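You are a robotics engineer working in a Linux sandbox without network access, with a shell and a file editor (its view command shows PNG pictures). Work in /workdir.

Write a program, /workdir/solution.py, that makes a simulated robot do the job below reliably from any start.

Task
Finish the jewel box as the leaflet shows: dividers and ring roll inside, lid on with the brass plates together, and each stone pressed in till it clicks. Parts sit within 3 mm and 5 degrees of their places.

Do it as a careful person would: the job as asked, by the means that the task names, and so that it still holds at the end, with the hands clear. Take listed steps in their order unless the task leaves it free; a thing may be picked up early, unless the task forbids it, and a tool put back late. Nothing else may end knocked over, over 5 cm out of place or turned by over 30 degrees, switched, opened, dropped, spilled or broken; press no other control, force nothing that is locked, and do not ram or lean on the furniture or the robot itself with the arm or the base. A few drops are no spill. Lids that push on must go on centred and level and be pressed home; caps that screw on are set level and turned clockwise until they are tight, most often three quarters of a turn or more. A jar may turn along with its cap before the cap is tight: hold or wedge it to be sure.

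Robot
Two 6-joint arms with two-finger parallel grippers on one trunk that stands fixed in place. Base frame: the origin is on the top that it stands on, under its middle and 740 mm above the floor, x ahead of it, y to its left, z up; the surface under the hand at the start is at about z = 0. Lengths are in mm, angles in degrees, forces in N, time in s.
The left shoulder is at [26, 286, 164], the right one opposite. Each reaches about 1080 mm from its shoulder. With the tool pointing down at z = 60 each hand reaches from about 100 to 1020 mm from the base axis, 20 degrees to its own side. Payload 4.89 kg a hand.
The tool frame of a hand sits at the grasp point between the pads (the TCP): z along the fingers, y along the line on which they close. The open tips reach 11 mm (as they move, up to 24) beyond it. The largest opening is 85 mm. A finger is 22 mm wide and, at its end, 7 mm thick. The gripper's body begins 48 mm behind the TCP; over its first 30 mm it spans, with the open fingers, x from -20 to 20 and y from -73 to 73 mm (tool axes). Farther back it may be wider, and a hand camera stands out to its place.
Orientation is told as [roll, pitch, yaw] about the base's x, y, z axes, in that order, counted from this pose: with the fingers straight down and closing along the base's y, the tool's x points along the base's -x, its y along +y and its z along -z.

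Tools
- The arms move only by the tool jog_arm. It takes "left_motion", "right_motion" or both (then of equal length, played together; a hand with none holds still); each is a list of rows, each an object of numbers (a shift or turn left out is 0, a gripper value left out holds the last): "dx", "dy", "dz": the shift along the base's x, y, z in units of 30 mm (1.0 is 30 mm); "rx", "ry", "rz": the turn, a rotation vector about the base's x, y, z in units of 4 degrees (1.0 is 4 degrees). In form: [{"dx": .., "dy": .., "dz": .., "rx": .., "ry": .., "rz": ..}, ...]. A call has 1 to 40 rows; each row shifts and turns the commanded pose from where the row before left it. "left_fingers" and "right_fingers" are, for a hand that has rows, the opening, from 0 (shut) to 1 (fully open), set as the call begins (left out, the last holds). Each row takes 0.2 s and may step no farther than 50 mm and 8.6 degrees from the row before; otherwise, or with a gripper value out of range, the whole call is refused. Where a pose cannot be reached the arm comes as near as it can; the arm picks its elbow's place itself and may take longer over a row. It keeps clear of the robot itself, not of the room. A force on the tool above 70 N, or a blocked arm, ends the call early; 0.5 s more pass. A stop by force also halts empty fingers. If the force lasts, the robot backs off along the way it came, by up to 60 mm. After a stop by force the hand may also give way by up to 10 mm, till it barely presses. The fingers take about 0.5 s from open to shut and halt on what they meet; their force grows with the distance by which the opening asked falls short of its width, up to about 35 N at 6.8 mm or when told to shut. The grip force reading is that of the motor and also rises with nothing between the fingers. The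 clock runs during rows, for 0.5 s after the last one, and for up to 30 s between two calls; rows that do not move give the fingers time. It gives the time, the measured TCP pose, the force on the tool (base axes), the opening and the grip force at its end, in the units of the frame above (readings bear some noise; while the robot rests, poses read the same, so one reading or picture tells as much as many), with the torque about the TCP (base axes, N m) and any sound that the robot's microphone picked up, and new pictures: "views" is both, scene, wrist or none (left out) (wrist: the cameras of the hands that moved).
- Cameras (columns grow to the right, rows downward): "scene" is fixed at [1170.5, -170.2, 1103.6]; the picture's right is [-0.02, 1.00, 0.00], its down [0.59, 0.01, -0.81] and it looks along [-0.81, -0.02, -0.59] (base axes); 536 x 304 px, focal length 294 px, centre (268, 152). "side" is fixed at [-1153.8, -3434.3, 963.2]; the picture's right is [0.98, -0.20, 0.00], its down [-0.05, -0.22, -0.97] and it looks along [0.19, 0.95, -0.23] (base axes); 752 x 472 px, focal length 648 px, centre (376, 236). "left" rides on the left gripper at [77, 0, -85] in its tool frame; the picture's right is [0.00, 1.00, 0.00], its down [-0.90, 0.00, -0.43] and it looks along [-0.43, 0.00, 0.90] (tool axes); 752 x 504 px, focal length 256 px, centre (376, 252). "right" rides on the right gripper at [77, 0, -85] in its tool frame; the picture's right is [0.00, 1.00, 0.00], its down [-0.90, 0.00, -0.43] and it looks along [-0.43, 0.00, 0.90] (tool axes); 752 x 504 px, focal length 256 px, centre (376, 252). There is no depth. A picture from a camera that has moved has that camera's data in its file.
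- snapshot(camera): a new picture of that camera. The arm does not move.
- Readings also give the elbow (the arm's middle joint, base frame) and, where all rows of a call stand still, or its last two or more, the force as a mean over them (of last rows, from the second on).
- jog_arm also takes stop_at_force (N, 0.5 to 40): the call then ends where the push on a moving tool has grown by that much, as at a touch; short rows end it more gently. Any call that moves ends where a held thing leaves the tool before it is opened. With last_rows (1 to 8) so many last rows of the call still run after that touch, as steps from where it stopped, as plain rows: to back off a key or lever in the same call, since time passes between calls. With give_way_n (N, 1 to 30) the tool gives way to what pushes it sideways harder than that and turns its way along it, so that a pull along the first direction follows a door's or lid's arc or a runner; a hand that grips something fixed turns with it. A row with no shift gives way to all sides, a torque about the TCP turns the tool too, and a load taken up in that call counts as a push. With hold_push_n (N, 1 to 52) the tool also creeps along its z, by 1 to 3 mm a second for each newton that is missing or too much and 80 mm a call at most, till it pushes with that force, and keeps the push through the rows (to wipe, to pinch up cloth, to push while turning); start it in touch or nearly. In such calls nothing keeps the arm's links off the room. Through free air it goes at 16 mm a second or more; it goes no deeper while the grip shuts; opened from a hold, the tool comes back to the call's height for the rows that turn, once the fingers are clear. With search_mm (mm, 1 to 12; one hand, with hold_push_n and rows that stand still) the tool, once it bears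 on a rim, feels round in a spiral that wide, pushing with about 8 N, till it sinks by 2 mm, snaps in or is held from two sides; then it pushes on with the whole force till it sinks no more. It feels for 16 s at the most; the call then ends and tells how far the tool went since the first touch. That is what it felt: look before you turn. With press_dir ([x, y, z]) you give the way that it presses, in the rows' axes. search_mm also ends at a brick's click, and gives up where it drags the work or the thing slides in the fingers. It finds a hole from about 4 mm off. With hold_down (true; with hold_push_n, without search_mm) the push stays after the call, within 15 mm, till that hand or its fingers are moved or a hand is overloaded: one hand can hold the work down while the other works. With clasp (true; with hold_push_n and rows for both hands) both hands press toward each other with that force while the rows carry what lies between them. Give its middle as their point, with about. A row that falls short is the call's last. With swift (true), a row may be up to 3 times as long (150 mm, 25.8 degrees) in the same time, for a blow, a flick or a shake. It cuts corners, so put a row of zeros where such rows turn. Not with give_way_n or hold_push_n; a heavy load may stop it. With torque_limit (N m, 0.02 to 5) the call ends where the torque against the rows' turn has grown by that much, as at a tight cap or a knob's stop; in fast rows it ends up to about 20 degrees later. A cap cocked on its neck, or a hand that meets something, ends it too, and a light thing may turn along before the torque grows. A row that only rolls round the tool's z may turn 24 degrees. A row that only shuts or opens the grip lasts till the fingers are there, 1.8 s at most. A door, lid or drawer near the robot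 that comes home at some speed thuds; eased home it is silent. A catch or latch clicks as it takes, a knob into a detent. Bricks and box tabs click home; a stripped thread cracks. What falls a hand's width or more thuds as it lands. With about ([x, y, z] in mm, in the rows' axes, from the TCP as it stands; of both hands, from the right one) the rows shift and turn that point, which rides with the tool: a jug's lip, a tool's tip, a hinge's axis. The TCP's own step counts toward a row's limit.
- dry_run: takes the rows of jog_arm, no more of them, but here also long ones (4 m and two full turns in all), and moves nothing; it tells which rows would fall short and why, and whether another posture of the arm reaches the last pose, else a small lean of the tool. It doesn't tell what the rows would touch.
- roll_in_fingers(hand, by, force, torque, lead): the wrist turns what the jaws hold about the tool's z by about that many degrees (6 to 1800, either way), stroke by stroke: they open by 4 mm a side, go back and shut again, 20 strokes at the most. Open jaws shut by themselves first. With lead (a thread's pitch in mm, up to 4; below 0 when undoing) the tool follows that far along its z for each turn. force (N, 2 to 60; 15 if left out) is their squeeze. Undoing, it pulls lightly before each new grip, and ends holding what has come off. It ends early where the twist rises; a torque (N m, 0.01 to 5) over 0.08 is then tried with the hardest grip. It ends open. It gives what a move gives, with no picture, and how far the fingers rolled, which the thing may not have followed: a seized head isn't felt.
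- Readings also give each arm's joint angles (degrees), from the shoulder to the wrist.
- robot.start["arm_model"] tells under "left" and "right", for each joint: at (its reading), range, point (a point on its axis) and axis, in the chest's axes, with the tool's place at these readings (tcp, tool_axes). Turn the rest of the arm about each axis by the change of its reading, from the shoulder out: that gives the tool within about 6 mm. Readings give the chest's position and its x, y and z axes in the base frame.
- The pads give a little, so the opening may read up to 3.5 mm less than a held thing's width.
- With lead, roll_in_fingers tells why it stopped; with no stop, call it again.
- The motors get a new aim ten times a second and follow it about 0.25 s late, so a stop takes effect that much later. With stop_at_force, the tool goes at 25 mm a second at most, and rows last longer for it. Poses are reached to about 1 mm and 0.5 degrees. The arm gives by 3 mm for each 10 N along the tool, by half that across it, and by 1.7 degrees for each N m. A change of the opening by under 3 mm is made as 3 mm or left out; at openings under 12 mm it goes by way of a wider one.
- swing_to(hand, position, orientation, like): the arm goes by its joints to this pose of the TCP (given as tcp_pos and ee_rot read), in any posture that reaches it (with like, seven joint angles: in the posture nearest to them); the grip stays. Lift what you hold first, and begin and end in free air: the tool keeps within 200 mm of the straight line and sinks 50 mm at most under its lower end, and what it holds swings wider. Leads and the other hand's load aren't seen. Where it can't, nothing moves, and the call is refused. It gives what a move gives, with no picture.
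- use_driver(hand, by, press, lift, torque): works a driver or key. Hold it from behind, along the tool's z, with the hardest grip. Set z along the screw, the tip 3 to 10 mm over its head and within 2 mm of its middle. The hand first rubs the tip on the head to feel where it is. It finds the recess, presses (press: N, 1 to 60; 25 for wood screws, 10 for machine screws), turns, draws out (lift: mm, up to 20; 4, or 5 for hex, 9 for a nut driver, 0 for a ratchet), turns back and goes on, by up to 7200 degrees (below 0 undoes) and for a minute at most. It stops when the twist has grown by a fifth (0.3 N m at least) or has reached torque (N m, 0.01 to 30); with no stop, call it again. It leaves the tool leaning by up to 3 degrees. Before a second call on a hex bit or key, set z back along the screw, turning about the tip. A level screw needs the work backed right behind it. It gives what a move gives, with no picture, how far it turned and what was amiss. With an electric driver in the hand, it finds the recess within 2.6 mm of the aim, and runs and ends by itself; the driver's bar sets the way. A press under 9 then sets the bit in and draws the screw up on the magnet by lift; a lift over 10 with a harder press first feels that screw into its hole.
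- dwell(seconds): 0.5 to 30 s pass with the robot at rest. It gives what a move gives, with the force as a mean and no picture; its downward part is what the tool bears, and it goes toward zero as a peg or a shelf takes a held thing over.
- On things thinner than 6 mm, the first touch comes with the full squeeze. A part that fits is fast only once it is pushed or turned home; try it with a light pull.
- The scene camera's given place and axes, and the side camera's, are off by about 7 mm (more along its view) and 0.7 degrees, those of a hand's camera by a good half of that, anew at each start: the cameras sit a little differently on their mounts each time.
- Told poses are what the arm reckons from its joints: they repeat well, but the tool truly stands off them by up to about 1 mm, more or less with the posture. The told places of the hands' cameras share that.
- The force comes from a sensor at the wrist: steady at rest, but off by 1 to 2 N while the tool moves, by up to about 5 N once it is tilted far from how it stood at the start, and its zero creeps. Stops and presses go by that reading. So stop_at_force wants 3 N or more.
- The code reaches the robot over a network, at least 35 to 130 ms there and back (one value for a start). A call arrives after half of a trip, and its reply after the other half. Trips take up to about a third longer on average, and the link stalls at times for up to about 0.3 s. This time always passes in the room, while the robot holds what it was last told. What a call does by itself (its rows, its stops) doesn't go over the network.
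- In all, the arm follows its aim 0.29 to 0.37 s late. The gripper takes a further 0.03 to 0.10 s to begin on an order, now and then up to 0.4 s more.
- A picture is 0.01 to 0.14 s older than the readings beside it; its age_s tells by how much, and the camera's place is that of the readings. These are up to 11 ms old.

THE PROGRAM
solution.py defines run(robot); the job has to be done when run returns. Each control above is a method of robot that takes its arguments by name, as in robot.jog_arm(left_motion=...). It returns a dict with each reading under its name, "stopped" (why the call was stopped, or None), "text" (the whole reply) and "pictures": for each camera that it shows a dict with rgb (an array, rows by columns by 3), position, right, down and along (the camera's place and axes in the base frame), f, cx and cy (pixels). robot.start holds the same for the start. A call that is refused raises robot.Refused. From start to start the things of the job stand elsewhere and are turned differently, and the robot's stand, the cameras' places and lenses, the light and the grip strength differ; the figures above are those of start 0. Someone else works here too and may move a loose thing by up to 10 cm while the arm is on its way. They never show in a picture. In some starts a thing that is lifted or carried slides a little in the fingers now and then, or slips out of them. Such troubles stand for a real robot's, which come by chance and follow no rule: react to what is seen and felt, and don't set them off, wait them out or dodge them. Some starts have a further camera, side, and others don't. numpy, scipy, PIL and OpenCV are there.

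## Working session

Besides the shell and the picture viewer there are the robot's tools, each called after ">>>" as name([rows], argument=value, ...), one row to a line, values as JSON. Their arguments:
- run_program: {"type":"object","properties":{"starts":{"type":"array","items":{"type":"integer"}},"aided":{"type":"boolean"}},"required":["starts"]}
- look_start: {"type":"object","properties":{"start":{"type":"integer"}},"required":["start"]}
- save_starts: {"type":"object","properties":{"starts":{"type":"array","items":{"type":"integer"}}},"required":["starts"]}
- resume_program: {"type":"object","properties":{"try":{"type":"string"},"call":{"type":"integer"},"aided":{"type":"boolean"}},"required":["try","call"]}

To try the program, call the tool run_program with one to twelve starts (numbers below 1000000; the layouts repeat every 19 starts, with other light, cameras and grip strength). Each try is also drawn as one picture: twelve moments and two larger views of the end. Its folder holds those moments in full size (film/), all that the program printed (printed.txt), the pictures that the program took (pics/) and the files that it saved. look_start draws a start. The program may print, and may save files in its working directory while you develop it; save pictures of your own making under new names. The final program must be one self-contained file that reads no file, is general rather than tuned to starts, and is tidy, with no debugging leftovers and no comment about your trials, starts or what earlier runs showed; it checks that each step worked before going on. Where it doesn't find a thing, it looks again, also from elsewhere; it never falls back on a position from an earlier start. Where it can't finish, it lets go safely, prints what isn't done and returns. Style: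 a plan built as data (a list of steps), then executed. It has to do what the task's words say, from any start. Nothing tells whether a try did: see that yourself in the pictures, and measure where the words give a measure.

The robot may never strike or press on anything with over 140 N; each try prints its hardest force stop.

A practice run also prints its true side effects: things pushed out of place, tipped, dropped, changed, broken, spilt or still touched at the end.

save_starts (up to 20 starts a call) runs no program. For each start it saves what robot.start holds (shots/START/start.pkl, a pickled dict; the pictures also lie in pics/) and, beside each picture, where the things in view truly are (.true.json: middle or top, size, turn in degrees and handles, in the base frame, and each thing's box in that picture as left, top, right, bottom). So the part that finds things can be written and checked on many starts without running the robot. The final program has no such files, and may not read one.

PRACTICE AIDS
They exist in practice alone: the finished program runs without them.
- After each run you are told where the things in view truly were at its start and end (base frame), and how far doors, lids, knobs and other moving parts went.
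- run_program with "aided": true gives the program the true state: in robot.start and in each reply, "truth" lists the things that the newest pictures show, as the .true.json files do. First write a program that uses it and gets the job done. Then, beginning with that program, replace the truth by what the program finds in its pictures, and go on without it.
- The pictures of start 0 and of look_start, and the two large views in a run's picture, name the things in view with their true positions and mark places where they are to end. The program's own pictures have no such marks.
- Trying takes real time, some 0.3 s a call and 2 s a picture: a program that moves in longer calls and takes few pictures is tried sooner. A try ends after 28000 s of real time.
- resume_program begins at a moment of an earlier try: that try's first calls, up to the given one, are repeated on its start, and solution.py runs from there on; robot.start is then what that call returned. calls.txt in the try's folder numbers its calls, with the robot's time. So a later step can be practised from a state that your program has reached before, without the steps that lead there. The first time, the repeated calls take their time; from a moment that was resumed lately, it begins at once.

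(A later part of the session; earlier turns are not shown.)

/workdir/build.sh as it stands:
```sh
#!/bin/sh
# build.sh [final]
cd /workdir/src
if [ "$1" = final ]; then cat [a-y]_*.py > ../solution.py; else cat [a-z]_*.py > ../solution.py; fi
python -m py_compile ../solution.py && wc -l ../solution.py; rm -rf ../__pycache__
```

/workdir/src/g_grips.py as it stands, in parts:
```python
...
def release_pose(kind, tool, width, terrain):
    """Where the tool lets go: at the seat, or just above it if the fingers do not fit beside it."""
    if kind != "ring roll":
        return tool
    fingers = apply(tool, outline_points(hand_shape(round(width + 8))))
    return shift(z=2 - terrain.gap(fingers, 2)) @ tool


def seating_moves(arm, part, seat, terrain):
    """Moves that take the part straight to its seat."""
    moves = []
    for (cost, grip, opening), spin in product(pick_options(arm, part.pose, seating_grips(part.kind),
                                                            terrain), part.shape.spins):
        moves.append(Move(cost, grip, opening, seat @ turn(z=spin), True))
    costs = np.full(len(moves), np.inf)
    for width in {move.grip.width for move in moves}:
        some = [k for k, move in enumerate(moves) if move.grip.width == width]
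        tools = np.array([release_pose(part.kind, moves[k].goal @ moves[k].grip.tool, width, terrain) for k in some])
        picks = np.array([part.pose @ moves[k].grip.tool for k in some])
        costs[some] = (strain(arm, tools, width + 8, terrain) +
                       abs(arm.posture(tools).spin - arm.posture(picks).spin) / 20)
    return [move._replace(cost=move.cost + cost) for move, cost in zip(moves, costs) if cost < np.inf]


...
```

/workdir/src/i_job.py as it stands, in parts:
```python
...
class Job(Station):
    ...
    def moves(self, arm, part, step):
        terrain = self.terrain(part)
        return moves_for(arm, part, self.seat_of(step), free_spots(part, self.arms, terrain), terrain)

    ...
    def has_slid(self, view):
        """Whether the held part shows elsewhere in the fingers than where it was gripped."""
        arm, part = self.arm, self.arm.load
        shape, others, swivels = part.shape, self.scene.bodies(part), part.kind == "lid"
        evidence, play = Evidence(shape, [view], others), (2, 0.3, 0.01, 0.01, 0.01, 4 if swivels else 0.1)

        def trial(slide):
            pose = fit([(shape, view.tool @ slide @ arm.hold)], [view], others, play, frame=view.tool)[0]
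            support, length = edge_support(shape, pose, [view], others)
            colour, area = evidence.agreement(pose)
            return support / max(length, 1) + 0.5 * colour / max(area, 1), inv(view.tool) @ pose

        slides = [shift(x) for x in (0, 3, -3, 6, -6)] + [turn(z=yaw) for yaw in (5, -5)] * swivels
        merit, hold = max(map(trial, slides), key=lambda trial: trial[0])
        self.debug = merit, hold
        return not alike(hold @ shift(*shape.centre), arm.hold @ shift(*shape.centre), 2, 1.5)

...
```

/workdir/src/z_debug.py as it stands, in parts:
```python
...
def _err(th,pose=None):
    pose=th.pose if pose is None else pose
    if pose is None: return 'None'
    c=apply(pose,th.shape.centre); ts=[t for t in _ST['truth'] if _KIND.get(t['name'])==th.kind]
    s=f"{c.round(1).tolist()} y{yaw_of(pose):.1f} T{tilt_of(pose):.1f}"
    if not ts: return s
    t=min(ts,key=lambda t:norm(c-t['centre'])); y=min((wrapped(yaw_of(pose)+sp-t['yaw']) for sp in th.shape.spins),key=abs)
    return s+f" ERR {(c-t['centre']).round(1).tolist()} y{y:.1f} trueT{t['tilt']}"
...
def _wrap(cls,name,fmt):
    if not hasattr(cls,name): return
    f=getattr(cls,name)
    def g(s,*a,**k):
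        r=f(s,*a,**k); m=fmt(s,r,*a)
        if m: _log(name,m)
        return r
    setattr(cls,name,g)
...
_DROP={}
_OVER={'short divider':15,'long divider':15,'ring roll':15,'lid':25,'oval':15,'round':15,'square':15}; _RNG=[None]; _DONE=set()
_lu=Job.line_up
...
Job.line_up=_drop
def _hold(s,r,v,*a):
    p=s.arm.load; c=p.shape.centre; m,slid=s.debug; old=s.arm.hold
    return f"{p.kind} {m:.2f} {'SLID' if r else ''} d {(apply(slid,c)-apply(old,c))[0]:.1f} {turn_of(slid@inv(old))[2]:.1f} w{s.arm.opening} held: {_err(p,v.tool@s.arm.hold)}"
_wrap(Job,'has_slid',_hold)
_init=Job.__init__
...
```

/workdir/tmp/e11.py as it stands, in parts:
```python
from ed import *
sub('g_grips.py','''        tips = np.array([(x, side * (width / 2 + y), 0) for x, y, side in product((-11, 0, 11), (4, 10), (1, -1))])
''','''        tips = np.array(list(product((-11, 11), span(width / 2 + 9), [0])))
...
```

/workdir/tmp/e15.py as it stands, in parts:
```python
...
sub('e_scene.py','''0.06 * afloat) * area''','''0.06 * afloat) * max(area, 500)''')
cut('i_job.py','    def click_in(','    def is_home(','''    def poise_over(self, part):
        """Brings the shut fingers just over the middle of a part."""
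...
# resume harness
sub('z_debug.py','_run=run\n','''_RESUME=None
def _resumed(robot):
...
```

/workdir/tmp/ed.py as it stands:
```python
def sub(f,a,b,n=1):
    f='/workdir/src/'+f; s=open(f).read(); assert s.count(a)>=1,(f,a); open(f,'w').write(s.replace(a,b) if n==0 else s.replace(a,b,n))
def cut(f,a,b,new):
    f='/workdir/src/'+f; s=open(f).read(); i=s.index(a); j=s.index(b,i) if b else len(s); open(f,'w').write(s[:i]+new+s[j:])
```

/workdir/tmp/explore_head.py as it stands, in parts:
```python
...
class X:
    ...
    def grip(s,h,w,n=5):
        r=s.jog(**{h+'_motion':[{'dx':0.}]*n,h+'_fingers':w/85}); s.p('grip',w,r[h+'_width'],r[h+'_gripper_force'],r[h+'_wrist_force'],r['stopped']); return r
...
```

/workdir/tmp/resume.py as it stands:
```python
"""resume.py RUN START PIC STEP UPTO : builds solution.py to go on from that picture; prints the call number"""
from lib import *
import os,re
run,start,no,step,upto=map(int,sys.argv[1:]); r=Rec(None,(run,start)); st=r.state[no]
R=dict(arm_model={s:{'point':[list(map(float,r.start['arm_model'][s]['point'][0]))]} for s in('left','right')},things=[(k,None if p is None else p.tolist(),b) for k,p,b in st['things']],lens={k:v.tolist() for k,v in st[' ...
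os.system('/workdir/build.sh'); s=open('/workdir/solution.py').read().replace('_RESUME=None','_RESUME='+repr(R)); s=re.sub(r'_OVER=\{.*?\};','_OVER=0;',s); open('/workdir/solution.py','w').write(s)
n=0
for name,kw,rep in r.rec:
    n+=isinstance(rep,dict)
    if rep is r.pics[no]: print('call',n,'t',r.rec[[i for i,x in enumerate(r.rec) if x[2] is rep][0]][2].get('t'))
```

>>> resume_program(try="024_start0", call=688, aided=true)

```text
start 0: the program ran to its end; ended at 1119 s after 81 calls; force stops 0; side effects: none; picture: runs/025_start0/film.png
truly, at the start (base frame, mm): jewel box middle [365.0, 87.0, 21.0], turned -160.0 degrees; short divider middle [394.0, 314.0, 17.0], turned -106.0 degrees; long divider middle [444.0, 300.0, 17.0], turned -106.0 degrees; ring roll middle [194.0, 144.0, 12.0], turned 101.0 degrees; jewel box lid middle [435.0, -199.0, 23.0], turned -92.0 degrees; oval stone middle [413.0, -333.0, 8.0], turned -126.0 degrees; leaflet middle [611.0, 0.0, 133.0], turned -88.0 degrees; scrap tray middle [415.0, -590.0, 11.0], turned -90.0 degrees; divider rack middle [419.0, 307.0, 6.0], turned -106.0 degrees; leaflet middle [617.0, -790.0, 133.0], turned -90.0 degrees
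truly, at the end (base frame, mm): jewel box middle [366.0, 90.0, 21.0], turned -160.0 degrees; short divider middle [387.0, 97.0, 21.0], turned 110.0 degrees; long divider middle [366.0, 90.0, 21.0], turned -160.0 degrees; ring roll middle [350.0, 56.0, 20.0], turned 21.0 degrees; jewel box lid middle [366.0, 90.0, 58.0], turned -160.0 degrees; oval stone middle [314.0, 71.0, 60.0], turned -159.0 degrees; oval stone middle [418.0, 109.0, 60.0], turned 19.0 degrees; candle cup middle [355.0, -790.0, 189.0], turned -90.0 degrees; drip pan middle [355.0, -790.0, 170.0], turned -90.0 degrees; purple cone bead middle [355.0, -790.0, 153.0], turned -90.0 degrees; scrap tray middle [415.0, -590.0, 11.0], turned -90.0 degrees; leaflet middle [617.0, -790.0, 133.0], turned -90.0 degrees; cracked bead middle [285.0, -630.0, 15.0], turned -90.0 degrees; candlestick foot middle [355.0, -790.0, 88.0], turned -90.0 degrees
square: the fingers missed the square stone
[True, True]
```

```bash
cd /workdir/tmp; cut -c1-190 ../runs/025_start0/log.txt | head -40; python chk.py 025
```

```text
[3 p1 t1010] settle square v1 [ 0.97 15.37] [339.2, 77.0, 58.9] y22.3 T0.0 ERR [0.2, -0.0, -0.1] y0.3 trueT0
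[6 p2 t1013] settle square v2 [  0.88 222.79] [339.1, 77.2, 60.8] y22.3 T2.4 ERR [0.1, 0.2, 1.8] y0.3 trueT0
[10 p2 t1020]    jog {'stop_at_force': 3} [339.3, 76.7, 91.0] F [-0.6, 0.4, 1.1] w 0.0 stopped in row 7 (right hand): TOUCH  
[11 p2 t1024]    jog {'hold_push_n': 3, 'press_dir': [0, 0, -1]} [330.4, 91.7, 91.2] F [-0.3, -1.6, 3.9] w 0.0   
[12 p2 t1025] drag square
[15 p3 t1027] settle square v1 [ 0.88 72.9 ] [338.0, 81.1, 60.4] y22.4 T175.6 ERR [-0.0, 0.1, 1.4] y0.4 trueT0
[18 p4 t1029] settle square v2 [  0.89 214.87] [337.8, 81.2, 60.4] y22.2 T1.6 ERR [-0.2, 0.2, 1.4] y0.2 trueT0
[20 p4 t1029] choose_move square right cost 73 final True open 27 tooltilt 2
[22 p5 t1033] refit square 0.73 [337.6, 81.2, 60.2] y21.8 T1.6 ERR [-0.4, 0.2, 1.2] y-0.2 trueT0
[24 p5 t1037]    jog {'stop_at_force': 8} [337.3, 80.5, 83.5] F [-0.6, 0.8, 0.4] w 27.2   
[29 p6 t1042] has_slid square 0.69  d 0.4 -0.0 w18.9 held: [329.2, 111.0, 91.0] y20.4 T0.1 ERR [-0.8, 1.0, 1.0] y0.4 trueT2
[29 p6 t1042] refit lid 0.7 [365.8, 90.8, 57.8] y-159.7 T0.0 ERR [-0.2, 0.8, -0.2] y0.3 trueT0
[31 p6 t1046]    jog {'stop_at_force': 5} [329.3, 111.1, 85.1] F [-0.3, 0.7, 1.7] w 18.9 stopped in row 8 (right hand): TOUCH  
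[32 p6 t1054]    jog {'hold_push_n': 4, 'press_dir': [0, 0, -1]} [328.4, 111.1, 85.0] F [-2.0, 0.2, 3.5] w 18.9   
[33 p6 t1056]    jog {'stop_at_force': 5} [328.5, 111.3, 85.1] F [-0.7, 0.4, 1.7] w 18.9 stopped in row 4 (right hand): TOUCH  
[34 p6 t1058]    jog {'stop_at_force': 18} [328.5, 111.6, 83.8] F [-0.8, 0.1, 1.1] w 18.9 stopped in row 9 (right hand): TOUCH  snap
[36 p6 t1061] perform square True ==========
[39 p7 t1064] settle square v1 [ 0.95 31.53] [175.8, -108.9, 7.0] y49.6 T0.0 ERR [-0.2, 0.1, -0.0] y-0.4 trueT0
[42 p8 t1066] settle square v2 [  0.67 475.44] [175.9, -108.8, 7.0] y50.3 T0.0 ERR [-0.1, 0.2, 0.0] y0.3 trueT0
[44 p8 t1066] choose_move square right cost 16 final True open 37 tooltilt 0
[46 p9 t1069] refit square 0.78 [175.8, -108.9, 7.0] y49.7 T0.0 ERR [-0.2, 0.1, 0.0] y-0.3 trueT0
[48 p9 t1073]    jog {'stop_at_force': 8} [176.0, -109.5, 30.3] F [-0.9, 0.0, 0.6] w 36.8   
[51 p9 t1078] PRINT square: the fingers missed the square stone
[54 p10 t1080] find square v1 True [124.8, -156.2, 7.0] y44.8 T0.0 ERR [-0.2, 0.8, 0.0] y-0.2 trueT0
[57 p11 t1082] settle square v1 [ 0.98 44.59] [124.6, -156.3, 7.0] y45.1 T0.0 ERR [-0.4, 0.7, 0.0] y0.1 trueT0
[60 p12 t1085] settle square v2 [  0.8  623.51] [124.8, -156.4, 7.0] y45.5 T0.0 ERR [-0.2, 0.6, 0.0] y0.5 trueT0
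[62 p12 t1085] choose_move square right cost 15 final True open 37 tooltilt 0
[64 p13 t1088] refit square 0.74 [124.8, -156.3, 7.0] y45.3 T0.0 ERR [-0.2, 0.7, 0.0] y0.3 trueT0
[68 p13 t1095]    jog {'stop_at_force': 8} [124.7, -156.6, 29.9] F [-0.9, 0.7, 0.6] w 36.5   
[74 p14 t1104] has_slid square 0.68  d -0.2 -0.0 w18.9 held: [381.4, 130.2, 91.0] y20.5 T0.3 ERR [-0.6, 0.2, 0.0] y-0.5 trueT1
[74 p14 t1104] refit lid 0.72 [365.5, 91.1, 57.7] y-159.9 T0.0 ERR [-0.5, 1.1, -0.3] y0.1 trueT0
[76 p14 t1108]    jog {'stop_at_force': 5} [379.8, 130.4, 83.7] F [-0.5, 0.3, 1.1] w 18.9 stopped in row 9 (right hand): TOUCH  
[77 p14 t1110]    jog {'stop_at_force': 18} [379.4, 130.2, 82.4] F [-1.0, -0.7, -0.2] w 18.9 stopped in row 8 (right hand): TOUCH  snap
[79 p14 t1114] perform square True ==========
[79 p14 t1114] PRINT [True, True]
[81 p14 t1119] END cpu 8 wall 92
5_start0 short:0.6,0 long:0.0,0 ring:1.5,1 lid:0.0,0 oval:0.4,1/0.4,1 round:0.6,0/0.4,0 square:0.4,0
```

```bash
cd /workdir/tmp; cat > e18.py <<'EOF'
from ed import *
import re
sub('i_job.py','''        merit, hold = max(map(trial, slides), key=lambda trial: trial[0])
        self.debug = merit, hold
''','''        _, hold = max(map(trial, slides), key=lambda trial: trial[0])
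''')
cut('z_debug.py','def _hold(','_wrap(Job,\'has_slid\'','''def _hold(s,r,v,*a):
    p=s.arm.load
    return f"{p.kind} {'SLID' if r else ''} w{s.arm.opening} held: {_err(p,v.tool@s.arm.hold)}"
''')
sub('z_debug.py',"_OVER={'short divider':15,","_OVER=0 and {'short divider':15,")
sub('g_grips.py','''        tools = np.array([release_pose(part.kind, moves[k].goal @ moves[k].grip.tool, width, terrain) for k in some])
''','''        tools = np.array([release_pose(part.kind, moves[k].goal @ moves[k].grip.tool, width, terrain)
                          for k in some])
''')
EOF
python e18.py; sed -i "s/re.sub(r'_OVER=.*;',s); open/s; open/" resume.py; grep -c "s=s; open" resume.py; cd ..; ./build.sh; awk 'length>110{print FILENAME": "FNR": "length}' src/[a-y]_*.py
```

```text
1
2090 ../solution.py
src/i_job.py: 214: 111
```

>>> run_program(starts=[300,301,302,303,304,305,306,307,308,309], aided=true)

```text
start 300: the program ran to its end; ended at 579 s after 382 calls; force stops 0; side effects: none; picture: runs/026_start300/film.png
truly, at the start (base frame, mm): jewel box middle [237.0, 135.0, 21.0], turned -103.0 degrees; short divider middle [375.0, 270.0, 17.0], turned -55.0 degrees; long divider middle [418.0, 300.0, 17.0], turned -55.0 degrees; ring roll middle [222.0, 299.0, 12.0], turned -143.0 degrees; jewel box lid middle [174.0, -28.0, 23.0], turned -178.0 degrees; oval stone middle [475.0, 28.0, 8.0], turned 164.0 degrees; oval stone middle [350.0, -318.0, 8.0], turned 76.0 degrees; round stone middle [362.0, -15.0, 8.0], turned -70.0 degrees; square stone middle [408.0, -204.0, 7.0], turned 86.0 degrees; square stone middle [395.0, -165.0, 7.0], turned -148.0 degrees; leaflet middle [617.0, 30.0, 133.0], turned -90.0 degrees; divider rack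 middle [396.0, 285.0, 6.0], turned -55.0 degrees; stone board middle [273.0, -190.0, 3.0], turned -90.0 degrees
truly, at the end (base frame, mm): jewel box middle [238.0, 135.0, 21.0], turned -102.0 degrees; short divider middle [243.0, 156.0, 21.0], turned -12.0 degrees; long divider middle [238.0, 135.0, 21.0], turned -102.0 degrees; ring roll middle [256.0, 102.0, 20.0], turned -103.0 degrees; jewel box lid middle [237.0, 135.0, 58.0], turned -102.0 degrees; oval stone middle [226.0, 81.0, 60.0], turned -102.0 degrees; oval stone middle [249.0, 189.0, 60.0], turned 79.0 degrees; round stone middle [263.0, 102.0, 60.0], turned -57.0 degrees; round stone middle [274.0, 155.0, 60.0], turned 165.0 degrees; square stone middle [211.0, 168.0, 59.0], turned 78.0 degrees; square stone middle [200.0, 115.0, 59.0], turned -102.0 degrees; divider rack middle [397.0, 285.0, 6.0], turned -55.0 degrees
square: the square stone slipped out of the fingers
square: the fingers missed the square stone
square: the fingers missed the square stone
The box is finished.

start 301: the program did not end by itself; ended at 46 s after 27 calls; force stops 0; side effects: none; picture: runs/026_start301/film.png
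truly, at the start (base frame, mm): jewel box middle [247.0, 65.0, 21.0], turned -93.0 degrees; short divider middle [359.0, 161.0, 17.0], turned -81.0 degrees; long divider middle [411.0, 169.0, 17.0], turned -81.0 degrees; ring roll middle [87.0, 265.0, 12.0], turned -73.0 degrees; jewel box lid middle [380.0, -319.0, 23.0], turned 83.0 degrees; oval stone middle [86.0, -90.0, 8.0], turned -94.0 degrees; round stone middle [353.0, -83.0, 8.0], turned -53.0 degrees; round stone middle [393.0, 42.0, 8.0], turned -4.0 degrees; square stone middle [225.0, -75.0, 7.0], turned -176.0 degrees; square stone middle [37.0, -230.0, 7.0], turned -26.0 degrees; leaflet middle [565.0, -91.0, 133.0], turned -89.0 degrees; divider rack middle [385.0, 165.0, 6.0], turned -81.0 degrees; warp roller middle [980.0, -555.0, 18.0], turned 90.0 degrees; roller rest middle [980.0, -585.0, 5.0], turned 90.0 degrees; warp roller middle [980.0, -615.0, 18.0], turned 90.0 degrees; scrap tray middle [365.0, -640.0, 11.0], turned -90.0 degrees
truly, at the end (base frame, mm): jewel box middle [247.0, 65.0, 21.0], turned -93.0 degrees; short divider middle [359.0, 161.0, 17.0], turned -81.0 degrees; long divider middle [411.0, 169.0, 17.0], turned -81.0 degrees; ring roll middle [87.0, 265.0, 12.0], turned -73.0 degrees; jewel box lid middle [380.0, -319.0, 23.0], turned 83.0 degrees; oval stone middle [192.0, -353.0, 8.0], turned -48.0 degrees; oval stone middle [86.0, -90.0, 8.0], turned -94.0 degrees; round stone middle [353.0, -83.0, 8.0], turned -53.0 degrees; round stone middle [393.0, 42.0, 8.0], turned -4.0 degrees; square stone middle [225.0, -75.0, 7.0], turned -176.0 degrees; square stone middle [37.0, -230.0, 7.0], turned -26.0 degrees; divider rack middle [385.0, 165.0, 6.0], turned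 -81.0 degrees; stone board middle [223.0, -240.0, 3.0], turned -90.0 degrees; leaflet middle [565.0, -91.0, 133.0], turned -89.0 degrees

start 302: the program ran to its end; ended at 495 s after 335 calls; force stops 0; side effects: none; picture: runs/026_start302/film.png
truly, at the start (base frame, mm): jewel box middle [252.0, 30.0, 21.0], turned 133.0 degrees; short divider middle [392.0, 276.0, 17.0], turned -125.0 degrees; long divider middle [434.0, 246.0, 17.0], turned -125.0 degrees; ring roll middle [200.0, 311.0, 12.0], turned -20.0 degrees; jewel box lid middle [470.0, -305.0, 23.0], turned 120.0 degrees; oval stone middle [388.0, -164.0, 8.0], turned -110.0 degrees; oval stone middle [281.0, -350.0, 8.0], turned 133.0 degrees; round stone middle [439.0, 48.0, 8.0], turned 77.0 degrees; round stone middle [336.0, -305.0, 8.0], turned 125.0 degrees; square stone middle [384.0, 71.0, 7.0], turned -179.0 degrees; square stone middle [416.0, -1.0, 7.0], turned 28.0 degrees; leaflet middle [610.0, 54.0, 133.0], turned -89.0 degrees; scrap tray middle [415.0, -590.0, 11.0], turned -90.0 degrees; divider rack middle [413.0, 261.0, 6.0], turned -125.0 degrees; stone board middle [273.0, -190.0, 3.0], turned -90.0 degrees; candle cup middle [355.0, -790.0, 189.0], turned -90.0 degrees
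truly, at the end (base frame, mm): jewel box middle [253.0, 30.0, 21.0], turned 133.0 degrees; short divider middle [268.0, 14.0, 21.0], turned -137.0 degrees; long divider middle [253.0, 30.0, 21.0], turned 133.0 degrees; ring roll middle [217.0, 33.0, 20.0], turned -48.0 degrees; jewel box lid middle [254.0, 30.0, 58.0], turned 134.0 degrees; oval stone middle [216.0, 70.0, 60.0], turned -48.0 degrees; round stone middle [212.0, 28.0, 60.0], turned 86.0 degrees; round stone middle [249.0, -11.0, 60.0], turned -178.0 degrees; square stone middle [258.0, 72.0, 59.0], turned -137.0 degrees; square stone middle [295.0, 33.0, 59.0], turned 43.0 degrees; candle cup middle [355.0, -790.0, 189.0], turned -90.0 degrees; drip pan middle [355.0, -790.0, 170.0], turned -90.0 degrees; purple cone bead middle [355.0, -790.0, 153.0], turned -90.0 degrees; scrap tray middle [415.0, -590.0, 11.0], turned -90.0 degrees; leaflet middle [617.0, -790.0, 133.0], turned -90.0 degrees; cracked bead middle [285.0, -630.0, 15.0], turned -90.0 degrees
round: the round stone is not where it was
The box is finished.

start 303: the program ran to its end; ended at 591 s after 359 calls; force stops 0; side effects: none; picture: runs/026_start303/film.png
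truly, at the start (base frame, mm): jewel box middle [334.0, -52.0, 21.0], turned 89.0 degrees; short divider middle [365.0, 139.0, 17.0], turned -74.0 degrees; long divider middle [415.0, 153.0, 17.0], turned -74.0 degrees; ring roll middle [106.0, -88.0, 12.0], turned 65.0 degrees; jewel box lid middle [423.0, -348.0, 23.0], turned -82.0 degrees; oval stone middle [286.0, 115.0, 8.0], turned 173.0 degrees; oval stone middle [297.0, -461.0, 8.0], turned 30.0 degrees; round stone middle [222.0, -33.0, 8.0], turned 27.0 degrees; round stone middle [377.0, -180.0, 8.0], turned -114.0 degrees; square stone middle [234.0, -119.0, 7.0], turned 148.0 degrees; leaflet middle [610.0, -79.0, 133.0], turned -89.0 degrees; divider rack middle [390.0, 146.0, 6.0], turned -74.0 degrees; scrap tray middle [415.0, -690.0, 11.0], turned -90.0 degrees; candle cup middle [355.0, -890.0, 189.0], turned -90.0 degrees; cracked bead middle [285.0, -730.0, 15.0], turned -90.0 degrees; drip pan middle [355.0, -890.0, 170.0], turned -90.0 degrees
truly, at the end (base frame, mm): jewel box middle [334.0, -51.0, 21.0], turned 89.0 degrees; short divider middle [334.0, -73.0, 21.0], turned -1.0 degrees; long divider middle [333.0, -51.0, 21.0], turned 89.0 degrees; jewel box lid middle [334.0, -50.0, 58.0], turned 89.0 degrees; oval stone middle [334.0, 5.0, 60.0], turned 88.0 degrees; oval stone middle [333.0, -105.0, 60.0], turned 88.0 degrees; round stone middle [302.0, -23.0, 60.0], turned 18.0 degrees; round stone middle [301.0, -77.0, 60.0], turned -100.0 degrees; square stone middle [365.0, -78.0, 59.0], turned 179.0 degrees; square stone middle [366.0, -24.0, 59.0], turned 179.0 degrees
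round: the round stone has moved
The box is finished.

start 304: the program ran to its end; ended at 523 s after 377 calls; force stops 0; side effects: none; picture: runs/026_start304/film.png
truly, at the start (base frame, mm): jewel box middle [365.0, 87.0, 21.0], turned -160.0 degrees; short divider middle [394.0, 314.0, 17.0], turned -106.0 degrees; long divider middle [444.0, 300.0, 17.0], turned -106.0 degrees; ring roll middle [194.0, 144.0, 12.0], turned 101.0 degrees; jewel box lid middle [435.0, -199.0, 23.0], turned -92.0 degrees; oval stone middle [413.0, -333.0, 8.0], turned -126.0 degrees; round stone middle [339.0, -211.0, 11.0], turned 97.0 degrees; round stone middle [359.0, -338.0, 8.0], turned 150.0 degrees; square stone middle [331.0, -34.0, 7.0], turned 4.0 degrees; leaflet middle [611.0, 0.0, 133.0], turned -88.0 degrees; divider rack middle [419.0, 307.0, 6.0], turned -106.0 degrees; stone board middle [273.0, -190.0, 3.0], turned -90.0 degrees; scrap tray middle [415.0, -590.0, 11.0], turned -90.0 degrees
truly, at the end (base frame, mm): jewel box middle [366.0, 87.0, 21.0], turned -159.0 degrees; short divider middle [386.0, 95.0, 21.0], turned 110.0 degrees; long divider middle [365.0, 87.0, 21.0], turned -160.0 degrees; jewel box lid middle [366.0, 88.0, 58.0], turned -159.0 degrees; oval stone middle [315.0, 68.0, 60.0], turned -160.0 degrees; oval stone middle [418.0, 107.0, 60.0], turned -158.0 degrees; round stone middle [352.0, 48.0, 60.0], turned 114.0 degrees; round stone middle [403.0, 67.0, 60.0], turned -160.0 degrees; square stone middle [330.0, 108.0, 59.0], turned 20.0 degrees; candle cup middle [355.0, -790.0, 189.0], turned -90.0 degrees; drip pan middle [355.0, -790.0, 170.0], turned -90.0 degrees; purple cone bead middle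 [355.0, -790.0, 153.0], turned -90.0 degrees; scrap tray middle [415.0, -590.0, 11.0], turned -90.0 degrees; leaflet middle [617.0, -790.0, 133.0], turned -90.0 degrees; cracked bead middle [285.0, -630.0, 15.0], turned -90.0 degrees; candlestick foot middle [355.0, -790.0, 88.0], turned -90.0 degrees
oval: the oval stone slipped out of the fingers
round: the round stone slipped out of the fingers
round: the round stone slipped out of the fingers
The box is finished.

start 305: the program ran to its end; ended at 597 s after 389 calls; force stops 0; side effects: none; picture: runs/026_start305/film.png
truly, at the start (base frame, mm): jewel box middle [293.0, 8.0, 21.0], turned 170.0 degrees; short divider middle [304.0, 227.0, 17.0], turned -121.0 degrees; long divider middle [349.0, 201.0, 17.0], turned -121.0 degrees; ring roll middle [256.0, -126.0, 12.0], turned -64.0 degrees; jewel box lid middle [407.0, -260.0, 23.0], turned -92.0 degrees; oval stone middle [390.0, -426.0, 8.0], turned 83.0 degrees; oval stone middle [149.0, -177.0, 8.0], turned -174.0 degrees; round stone middle [159.0, -262.0, 8.0], turned 56.0 degrees; round stone middle [198.0, 110.0, 8.0], turned 116.0 degrees; square stone middle [212.0, -168.0, 7.0], turned -1.0 degrees; leaflet middle [606.0, -76.0, 133.0], turned -88.0 degrees; divider rack middle [327.0, 214.0, 6.0], turned -121.0 degrees; stone board middle [270.0, -282.0, 3.0], turned -89.0 degrees
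truly, at the end (base frame, mm): jewel box middle [292.0, 8.0, 21.0], turned 170.0 degrees; long divider middle [292.0, 8.0, 21.0], turned 170.0 degrees; ring roll middle [261.0, -12.0, 20.0], turned -10.0 degrees; jewel box lid middle [292.0, 9.0, 58.0], turned 170.0 degrees; oval stone middle [346.0, -1.0, 60.0], turned 170.0 degrees; oval stone middle [238.0, 18.0, 60.0], turned 170.0 degrees; round stone middle [313.0, -27.0, 60.0], turned 74.0 degrees; round stone middle [260.0, -18.0, 60.0], turned 97.0 degrees; square stone middle [271.0, 45.0, 59.0], turned 80.0 degrees; square stone middle [324.0, 36.0, 59.0], turned -100.0 degrees; scrap tray middle [415.0, -690.0, 11.0], turned -90.0 degrees; candle cup middle [355.0, -890.0, 189.0], turned -90.0 degrees; drip pan middle [355.0, -890.0, 170.0], turned -90.0 degrees; purple cone bead middle [355.0, -890.0, 153.0], turned -90.0 degrees; cracked bead middle [285.0, -730.0, 15.0], turned -90.0 degrees; leaflet middle [617.0, -890.0, 133.0], turned -90.0 degrees
The box is finished.

start 306: the program ran to its end; ended at 611 s after 353 calls; force stops 0; side effects: none; picture: runs/026_start306/film.png
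truly, at the start (base frame, mm): jewel box middle [241.0, 176.0, 21.0], turned -49.0 degrees; short divider middle [416.0, 146.0, 17.0], turned -77.0 degrees; long divider middle [466.0, 158.0, 17.0], turned -77.0 degrees; ring roll middle [270.0, -42.0, 12.0], turned 106.0 degrees; jewel box lid middle [418.0, -220.0, 23.0], turned -86.0 degrees; oval stone middle [437.0, 16.0, 8.0], turned 32.0 degrees; oval stone middle [336.0, -411.0, 8.0], turned -53.0 degrees; round stone middle [449.0, -73.0, 8.0], turned -5.0 degrees; round stone middle [351.0, -13.0, 8.0], turned -171.0 degrees; square stone middle [266.0, -291.0, 13.0], turned -72.0 degrees; square stone middle [310.0, -351.0, 7.0], turned -156.0 degrees; leaflet middle [613.0, -40.0, 133.0], turned -89.0 degrees; divider rack middle [441.0, 152.0, 6.0], turned -77.0 degrees; scrap tray middle [415.0, -640.0, 11.0], turned -90.0 degrees
truly, at the end (base frame, mm): jewel box middle [241.0, 176.0, 21.0], turned -49.0 degrees; short divider middle [228.0, 193.0, 21.0], turned 41.0 degrees; long divider middle [242.0, 176.0, 21.0], turned -49.0 degrees; ring roll middle [277.0, 173.0, 20.0], turned 131.0 degrees; jewel box lid middle [241.0, 176.0, 58.0], turned -49.0 degrees; oval stone middle [277.0, 134.0, 60.0], turned 130.0 degrees; oval stone middle [204.0, 217.0, 60.0], turned -46.0 degrees; round stone middle [247.0, 217.0, 60.0], turned 34.0 degrees; round stone middle [282.0, 176.0, 60.0], turned -154.0 degrees; square stone middle [234.0, 134.0, 59.0], turned -49.0 degrees; candle cup middle [355.0, -840.0, 189.0], turned -90.0 degrees; drip pan middle [355.0, -840.0, 170.0], turned -90.0 degrees; scrap tray middle [415.0, -640.0, 11.0], turned -90.0 degrees; purple cone bead middle [355.0,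 -840.0, 153.0], turned -90.0 degrees; leaflet middle [617.0, -840.0, 133.0], turned -90.0 degrees; cracked bead middle [285.0, -680.0, 15.0], turned -90.0 degrees
short divider: the short divider slipped out of the fingers
lid: the lid slipped out of the fingers
The box is finished.

start 307: the program ran to its end; ended at 578 s after 380 calls; force stops 0; side effects: none; picture: runs/026_start307/film.png
truly, at the start (base frame, mm): jewel box middle [195.0, 176.0, 21.0], turned 93.0 degrees; short divider middle [324.0, 39.0, 17.0], turned -104.0 degrees; long divider middle [374.0, 26.0, 17.0], turned -104.0 degrees; ring roll middle [206.0, -17.0, 12.0], turned 32.0 degrees; jewel box lid middle [420.0, -261.0, 23.0], turned 95.0 degrees; oval stone middle [339.0, -80.0, 8.0], turned 14.0 degrees; oval stone middle [123.0, -88.0, 8.0], turned 39.0 degrees; round stone middle [151.0, -222.0, 8.0], turned -10.0 degrees; square stone middle [449.0, -55.0, 7.0], turned 152.0 degrees; square stone middle [357.0, -144.0, 7.0], turned -53.0 degrees; leaflet middle [605.0, -32.0, 133.0], turned -87.0 degrees; divider rack middle [349.0, 32.0, 6.0], turned -104.0 degrees; stone board middle [273.0, -290.0, 3.0], turned -90.0 degrees; scrap tray middle [415.0, -690.0, 11.0], turned -90.0 degrees
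truly, at the end (base frame, mm): jewel box middle [195.0, 174.0, 21.0], turned 94.0 degrees; short divider middle [196.0, 152.0, 21.0], turned 4.0 degrees; long divider middle [195.0, 174.0, 21.0], turned 93.0 degrees; ring roll middle [168.0, 198.0, 20.0], turned 94.0 degrees; jewel box lid middle [195.0, 173.0, 58.0], turned 94.0 degrees; oval stone middle [192.0, 228.0, 60.0], turned -87.0 degrees; oval stone middle [199.0, 119.0, 60.0], turned 94.0 degrees; round stone middle [162.0, 198.0, 60.0], turned 36.0 degrees; round stone middle [165.0, 144.0, 60.0], turned 162.0 degrees; square stone middle [225.0, 202.0, 59.0], turned -176.0 degrees; square stone middle [229.0, 149.0, 59.0], turned 4.0 degrees
The box is finished.

start 308: the program ran to its end; ended at 573 s after 345 calls; force stops 0; side effects: none; picture: runs/026_start308/film.png
truly, at the start (base frame, mm): jewel box middle [335.0, 82.0, 21.0], turned -95.0 degrees; short divider middle [370.0, 347.0, 17.0], turned -59.0 degrees; long divider middle [414.0, 374.0, 17.0], turned -59.0 degrees; ring roll middle [171.0, 283.0, 12.0], turned -41.0 degrees; jewel box lid middle [564.0, -168.0, 23.0], turned 75.0 degrees; oval stone middle [428.0, -46.0, 8.0], turned 14.0 degrees; round stone middle [341.0, 237.0, 8.0], turned 32.0 degrees; square stone middle [447.0, 74.0, 7.0], turned 55.0 degrees; divider rack middle [392.0, 361.0, 6.0], turned -59.0 degrees; leaflet middle [596.0, 193.0, 133.0], turned -89.0 degrees; stone board middle [273.0, -140.0, 3.0], turned -90.0 degrees
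truly, at the end (base frame, mm): jewel box middle [336.0, 83.0, 21.0], turned -95.0 degrees; short divider middle [337.0, 105.0, 21.0], turned -5.0 degrees; long divider middle [336.0, 83.0, 21.0], turned -95.0 degrees; jewel box lid middle [336.0, 82.0, 58.0], turned -95.0 degrees; oval stone middle [341.0, 137.0, 60.0], turned 85.0 degrees; oval stone middle [332.0, 27.0, 60.0], turned -94.0 degrees; round stone middle [370.0, 106.0, 60.0], turned 52.0 degrees; round stone middle [366.0, 53.0, 60.0], turned 11.0 degrees; square stone middle [307.0, 112.0, 59.0], turned 85.0 degrees; square stone middle [302.0, 58.0, 59.0], turned 85.0 degrees; divider rack middle [392.0, 361.0, 6.0], turned -59.0 degrees
square: the fingers missed the square stone
The box is finished.

start 309: the program ran to its end; ended at 467 s after 313 calls; force stops 0; side effects: none; picture: runs/026_start309/film.png
truly, at the start (base frame, mm): jewel box middle [166.0, 167.0, 21.0], turned -3.0 degrees; short divider middle [320.0, 352.0, 17.0], turned -122.0 degrees; long divider middle [364.0, 324.0, 17.0], turned -122.0 degrees; ring roll middle [456.0, 109.0, 12.0], turned -118.0 degrees; jewel box lid middle [512.0, -250.0, 23.0], turned 75.0 degrees; oval stone middle [396.0, -19.0, 8.0], turned 124.0 degrees; oval stone middle [211.0, 26.0, 8.0], turned 80.0 degrees; round stone middle [275.0, 9.0, 8.0], turned -137.0 degrees; square stone middle [456.0, 5.0, 7.0], turned 143.0 degrees; square stone middle [350.0, 142.0, 7.0], turned -31.0 degrees; leaflet middle [617.0, 80.0, 133.0], turned -90.0 degrees; stone board middle [273.0, -140.0, 3.0], turned -90.0 degrees; divider rack middle [342.0, 338.0, 6.0], turned -122.0 degrees
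truly, at the end (base frame, mm): jewel box middle [167.0, 168.0, 21.0], turned -3.0 degrees; short divider middle [146.0, 169.0, 21.0], turned 87.0 degrees; long divider middle [168.0, 168.0, 21.0], turned -3.0 degrees; ring roll middle [194.0, 192.0, 20.0], turned 178.0 degrees; jewel box lid middle [168.0, 169.0, 58.0], turned -3.0 degrees; oval stone middle [113.0, 171.0, 60.0], turned 178.0 degrees; oval stone middle [223.0, 166.0, 60.0], turned -2.0 degrees; round stone middle [143.0, 202.0, 60.0], turned -54.0 degrees; round stone middle [197.0, 199.0, 60.0], turned -115.0 degrees; square stone middle [140.0, 138.0, 59.0], turned 87.0 degrees; square stone middle [194.0, 135.0, 59.0], turned -3.0 degrees; divider rack middle [343.0, 338.0, 6.0], turned -122.0 degrees
ring roll: the ring roll has moved
The box is finished.
```

```bash
cd /workdir/tmp; ls -la ../runs/026_start301; cat ../runs/026_start301/printed.txt | tail -5; tail -8 ../runs/026_start301/log.txt | cut -c1-200; tail -3 ../runs/026_start301/calls.txt; free -m; grep END ../runs/026_start*/log.txt | cut -c9-
```

```text
total 1540
drwxr-xr-x  4 agent agent    4096 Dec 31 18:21 .
drwxr-xr-x 97 agent agent    4096 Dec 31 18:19 ..
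-rw-r--r--  1 agent agent     481 Jan  1  1970 calls.txt
drwxr-xr-x  2 agent agent    4096 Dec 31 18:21 film
-rw-r--r--  1 agent agent 1442023 Jan  1  1970 film.png
-rw-r--r--  1 agent agent     657 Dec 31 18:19 log.txt
drwxr-xr-x  2 agent agent    4096 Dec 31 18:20 pics
-rw-r--r--  1 agent agent       0 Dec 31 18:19 printed.txt
-rw-r--r--  1 agent agent  103742 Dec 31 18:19 solution.py
[15 p4 t19] settle box v4 [  0.68 182.22] [244.3, 66.6, 21.0] y-92.0 T0.0 ERR [-2.7, 1.6, -0.0] y1.0 trueT0
[15 p4 t19] settle lid v4 [   0.2  1208.85] [381.7, -314.8, 23.0] y82.8 T0.0 ERR [1.7, 4.2, -0.0] y-0.2 trueT0
[15 p4 t19] find bead v4 False None
[15 p4 t19] settle board v4 [0.6 inf] [224.9, -234.0, 3.0] y90.6 T0.0
[15 p4 t19] settle rack v4 [0.85  inf] [383.2, 168.2, 6.0] y99.4 T0.0 ERR [-1.8, 3.2, -0.0] y0.4 trueT0
[15 p4 t19] find_in_rack long divider v4 True [408.0, 171.3, 16.3] y99.2 T0.9 ERR [-3.0, 2.3, -0.7] y-179.8 trueT0
[15 p4 t19] find_in_rack short divider v4 True [357.1, 164.2, 16.4] y99.1 T0.5 ERR [-1.9, 3.2, -0.6] y0.1 trueT0
25 37.9 s dry_run
26 45.8 s jog_arm
27 45.9 s snapshot
               total        used        free      shared  buff/cache   available
Mem:            3984         382        3121          13         712        3602
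Swap:              0           0           0
026_start300/log.txt:[382 p74 t579] END cpu 50 wall 566
026_start302/log.txt:[335 p61 t495] END cpu 43 wall 477
026_start303/log.txt:[359 p62 t591] END cpu 45 wall 581
026_start304/log.txt:[377 p70 t523] END cpu 51 wall 519
026_start305/log.txt:[389 p72 t596] END cpu 46 wall 543
026_start306/log.txt:[353 p63 t611] END cpu 47 wall 601
026_start307/log.txt:[380 p69 t578] END cpu 47 wall 535
026_start308/log.txt:[345 p62 t573] END cpu 48 wall 575
026_start309/log.txt:[313 p55 t467] END cpu 44 wall 483
```

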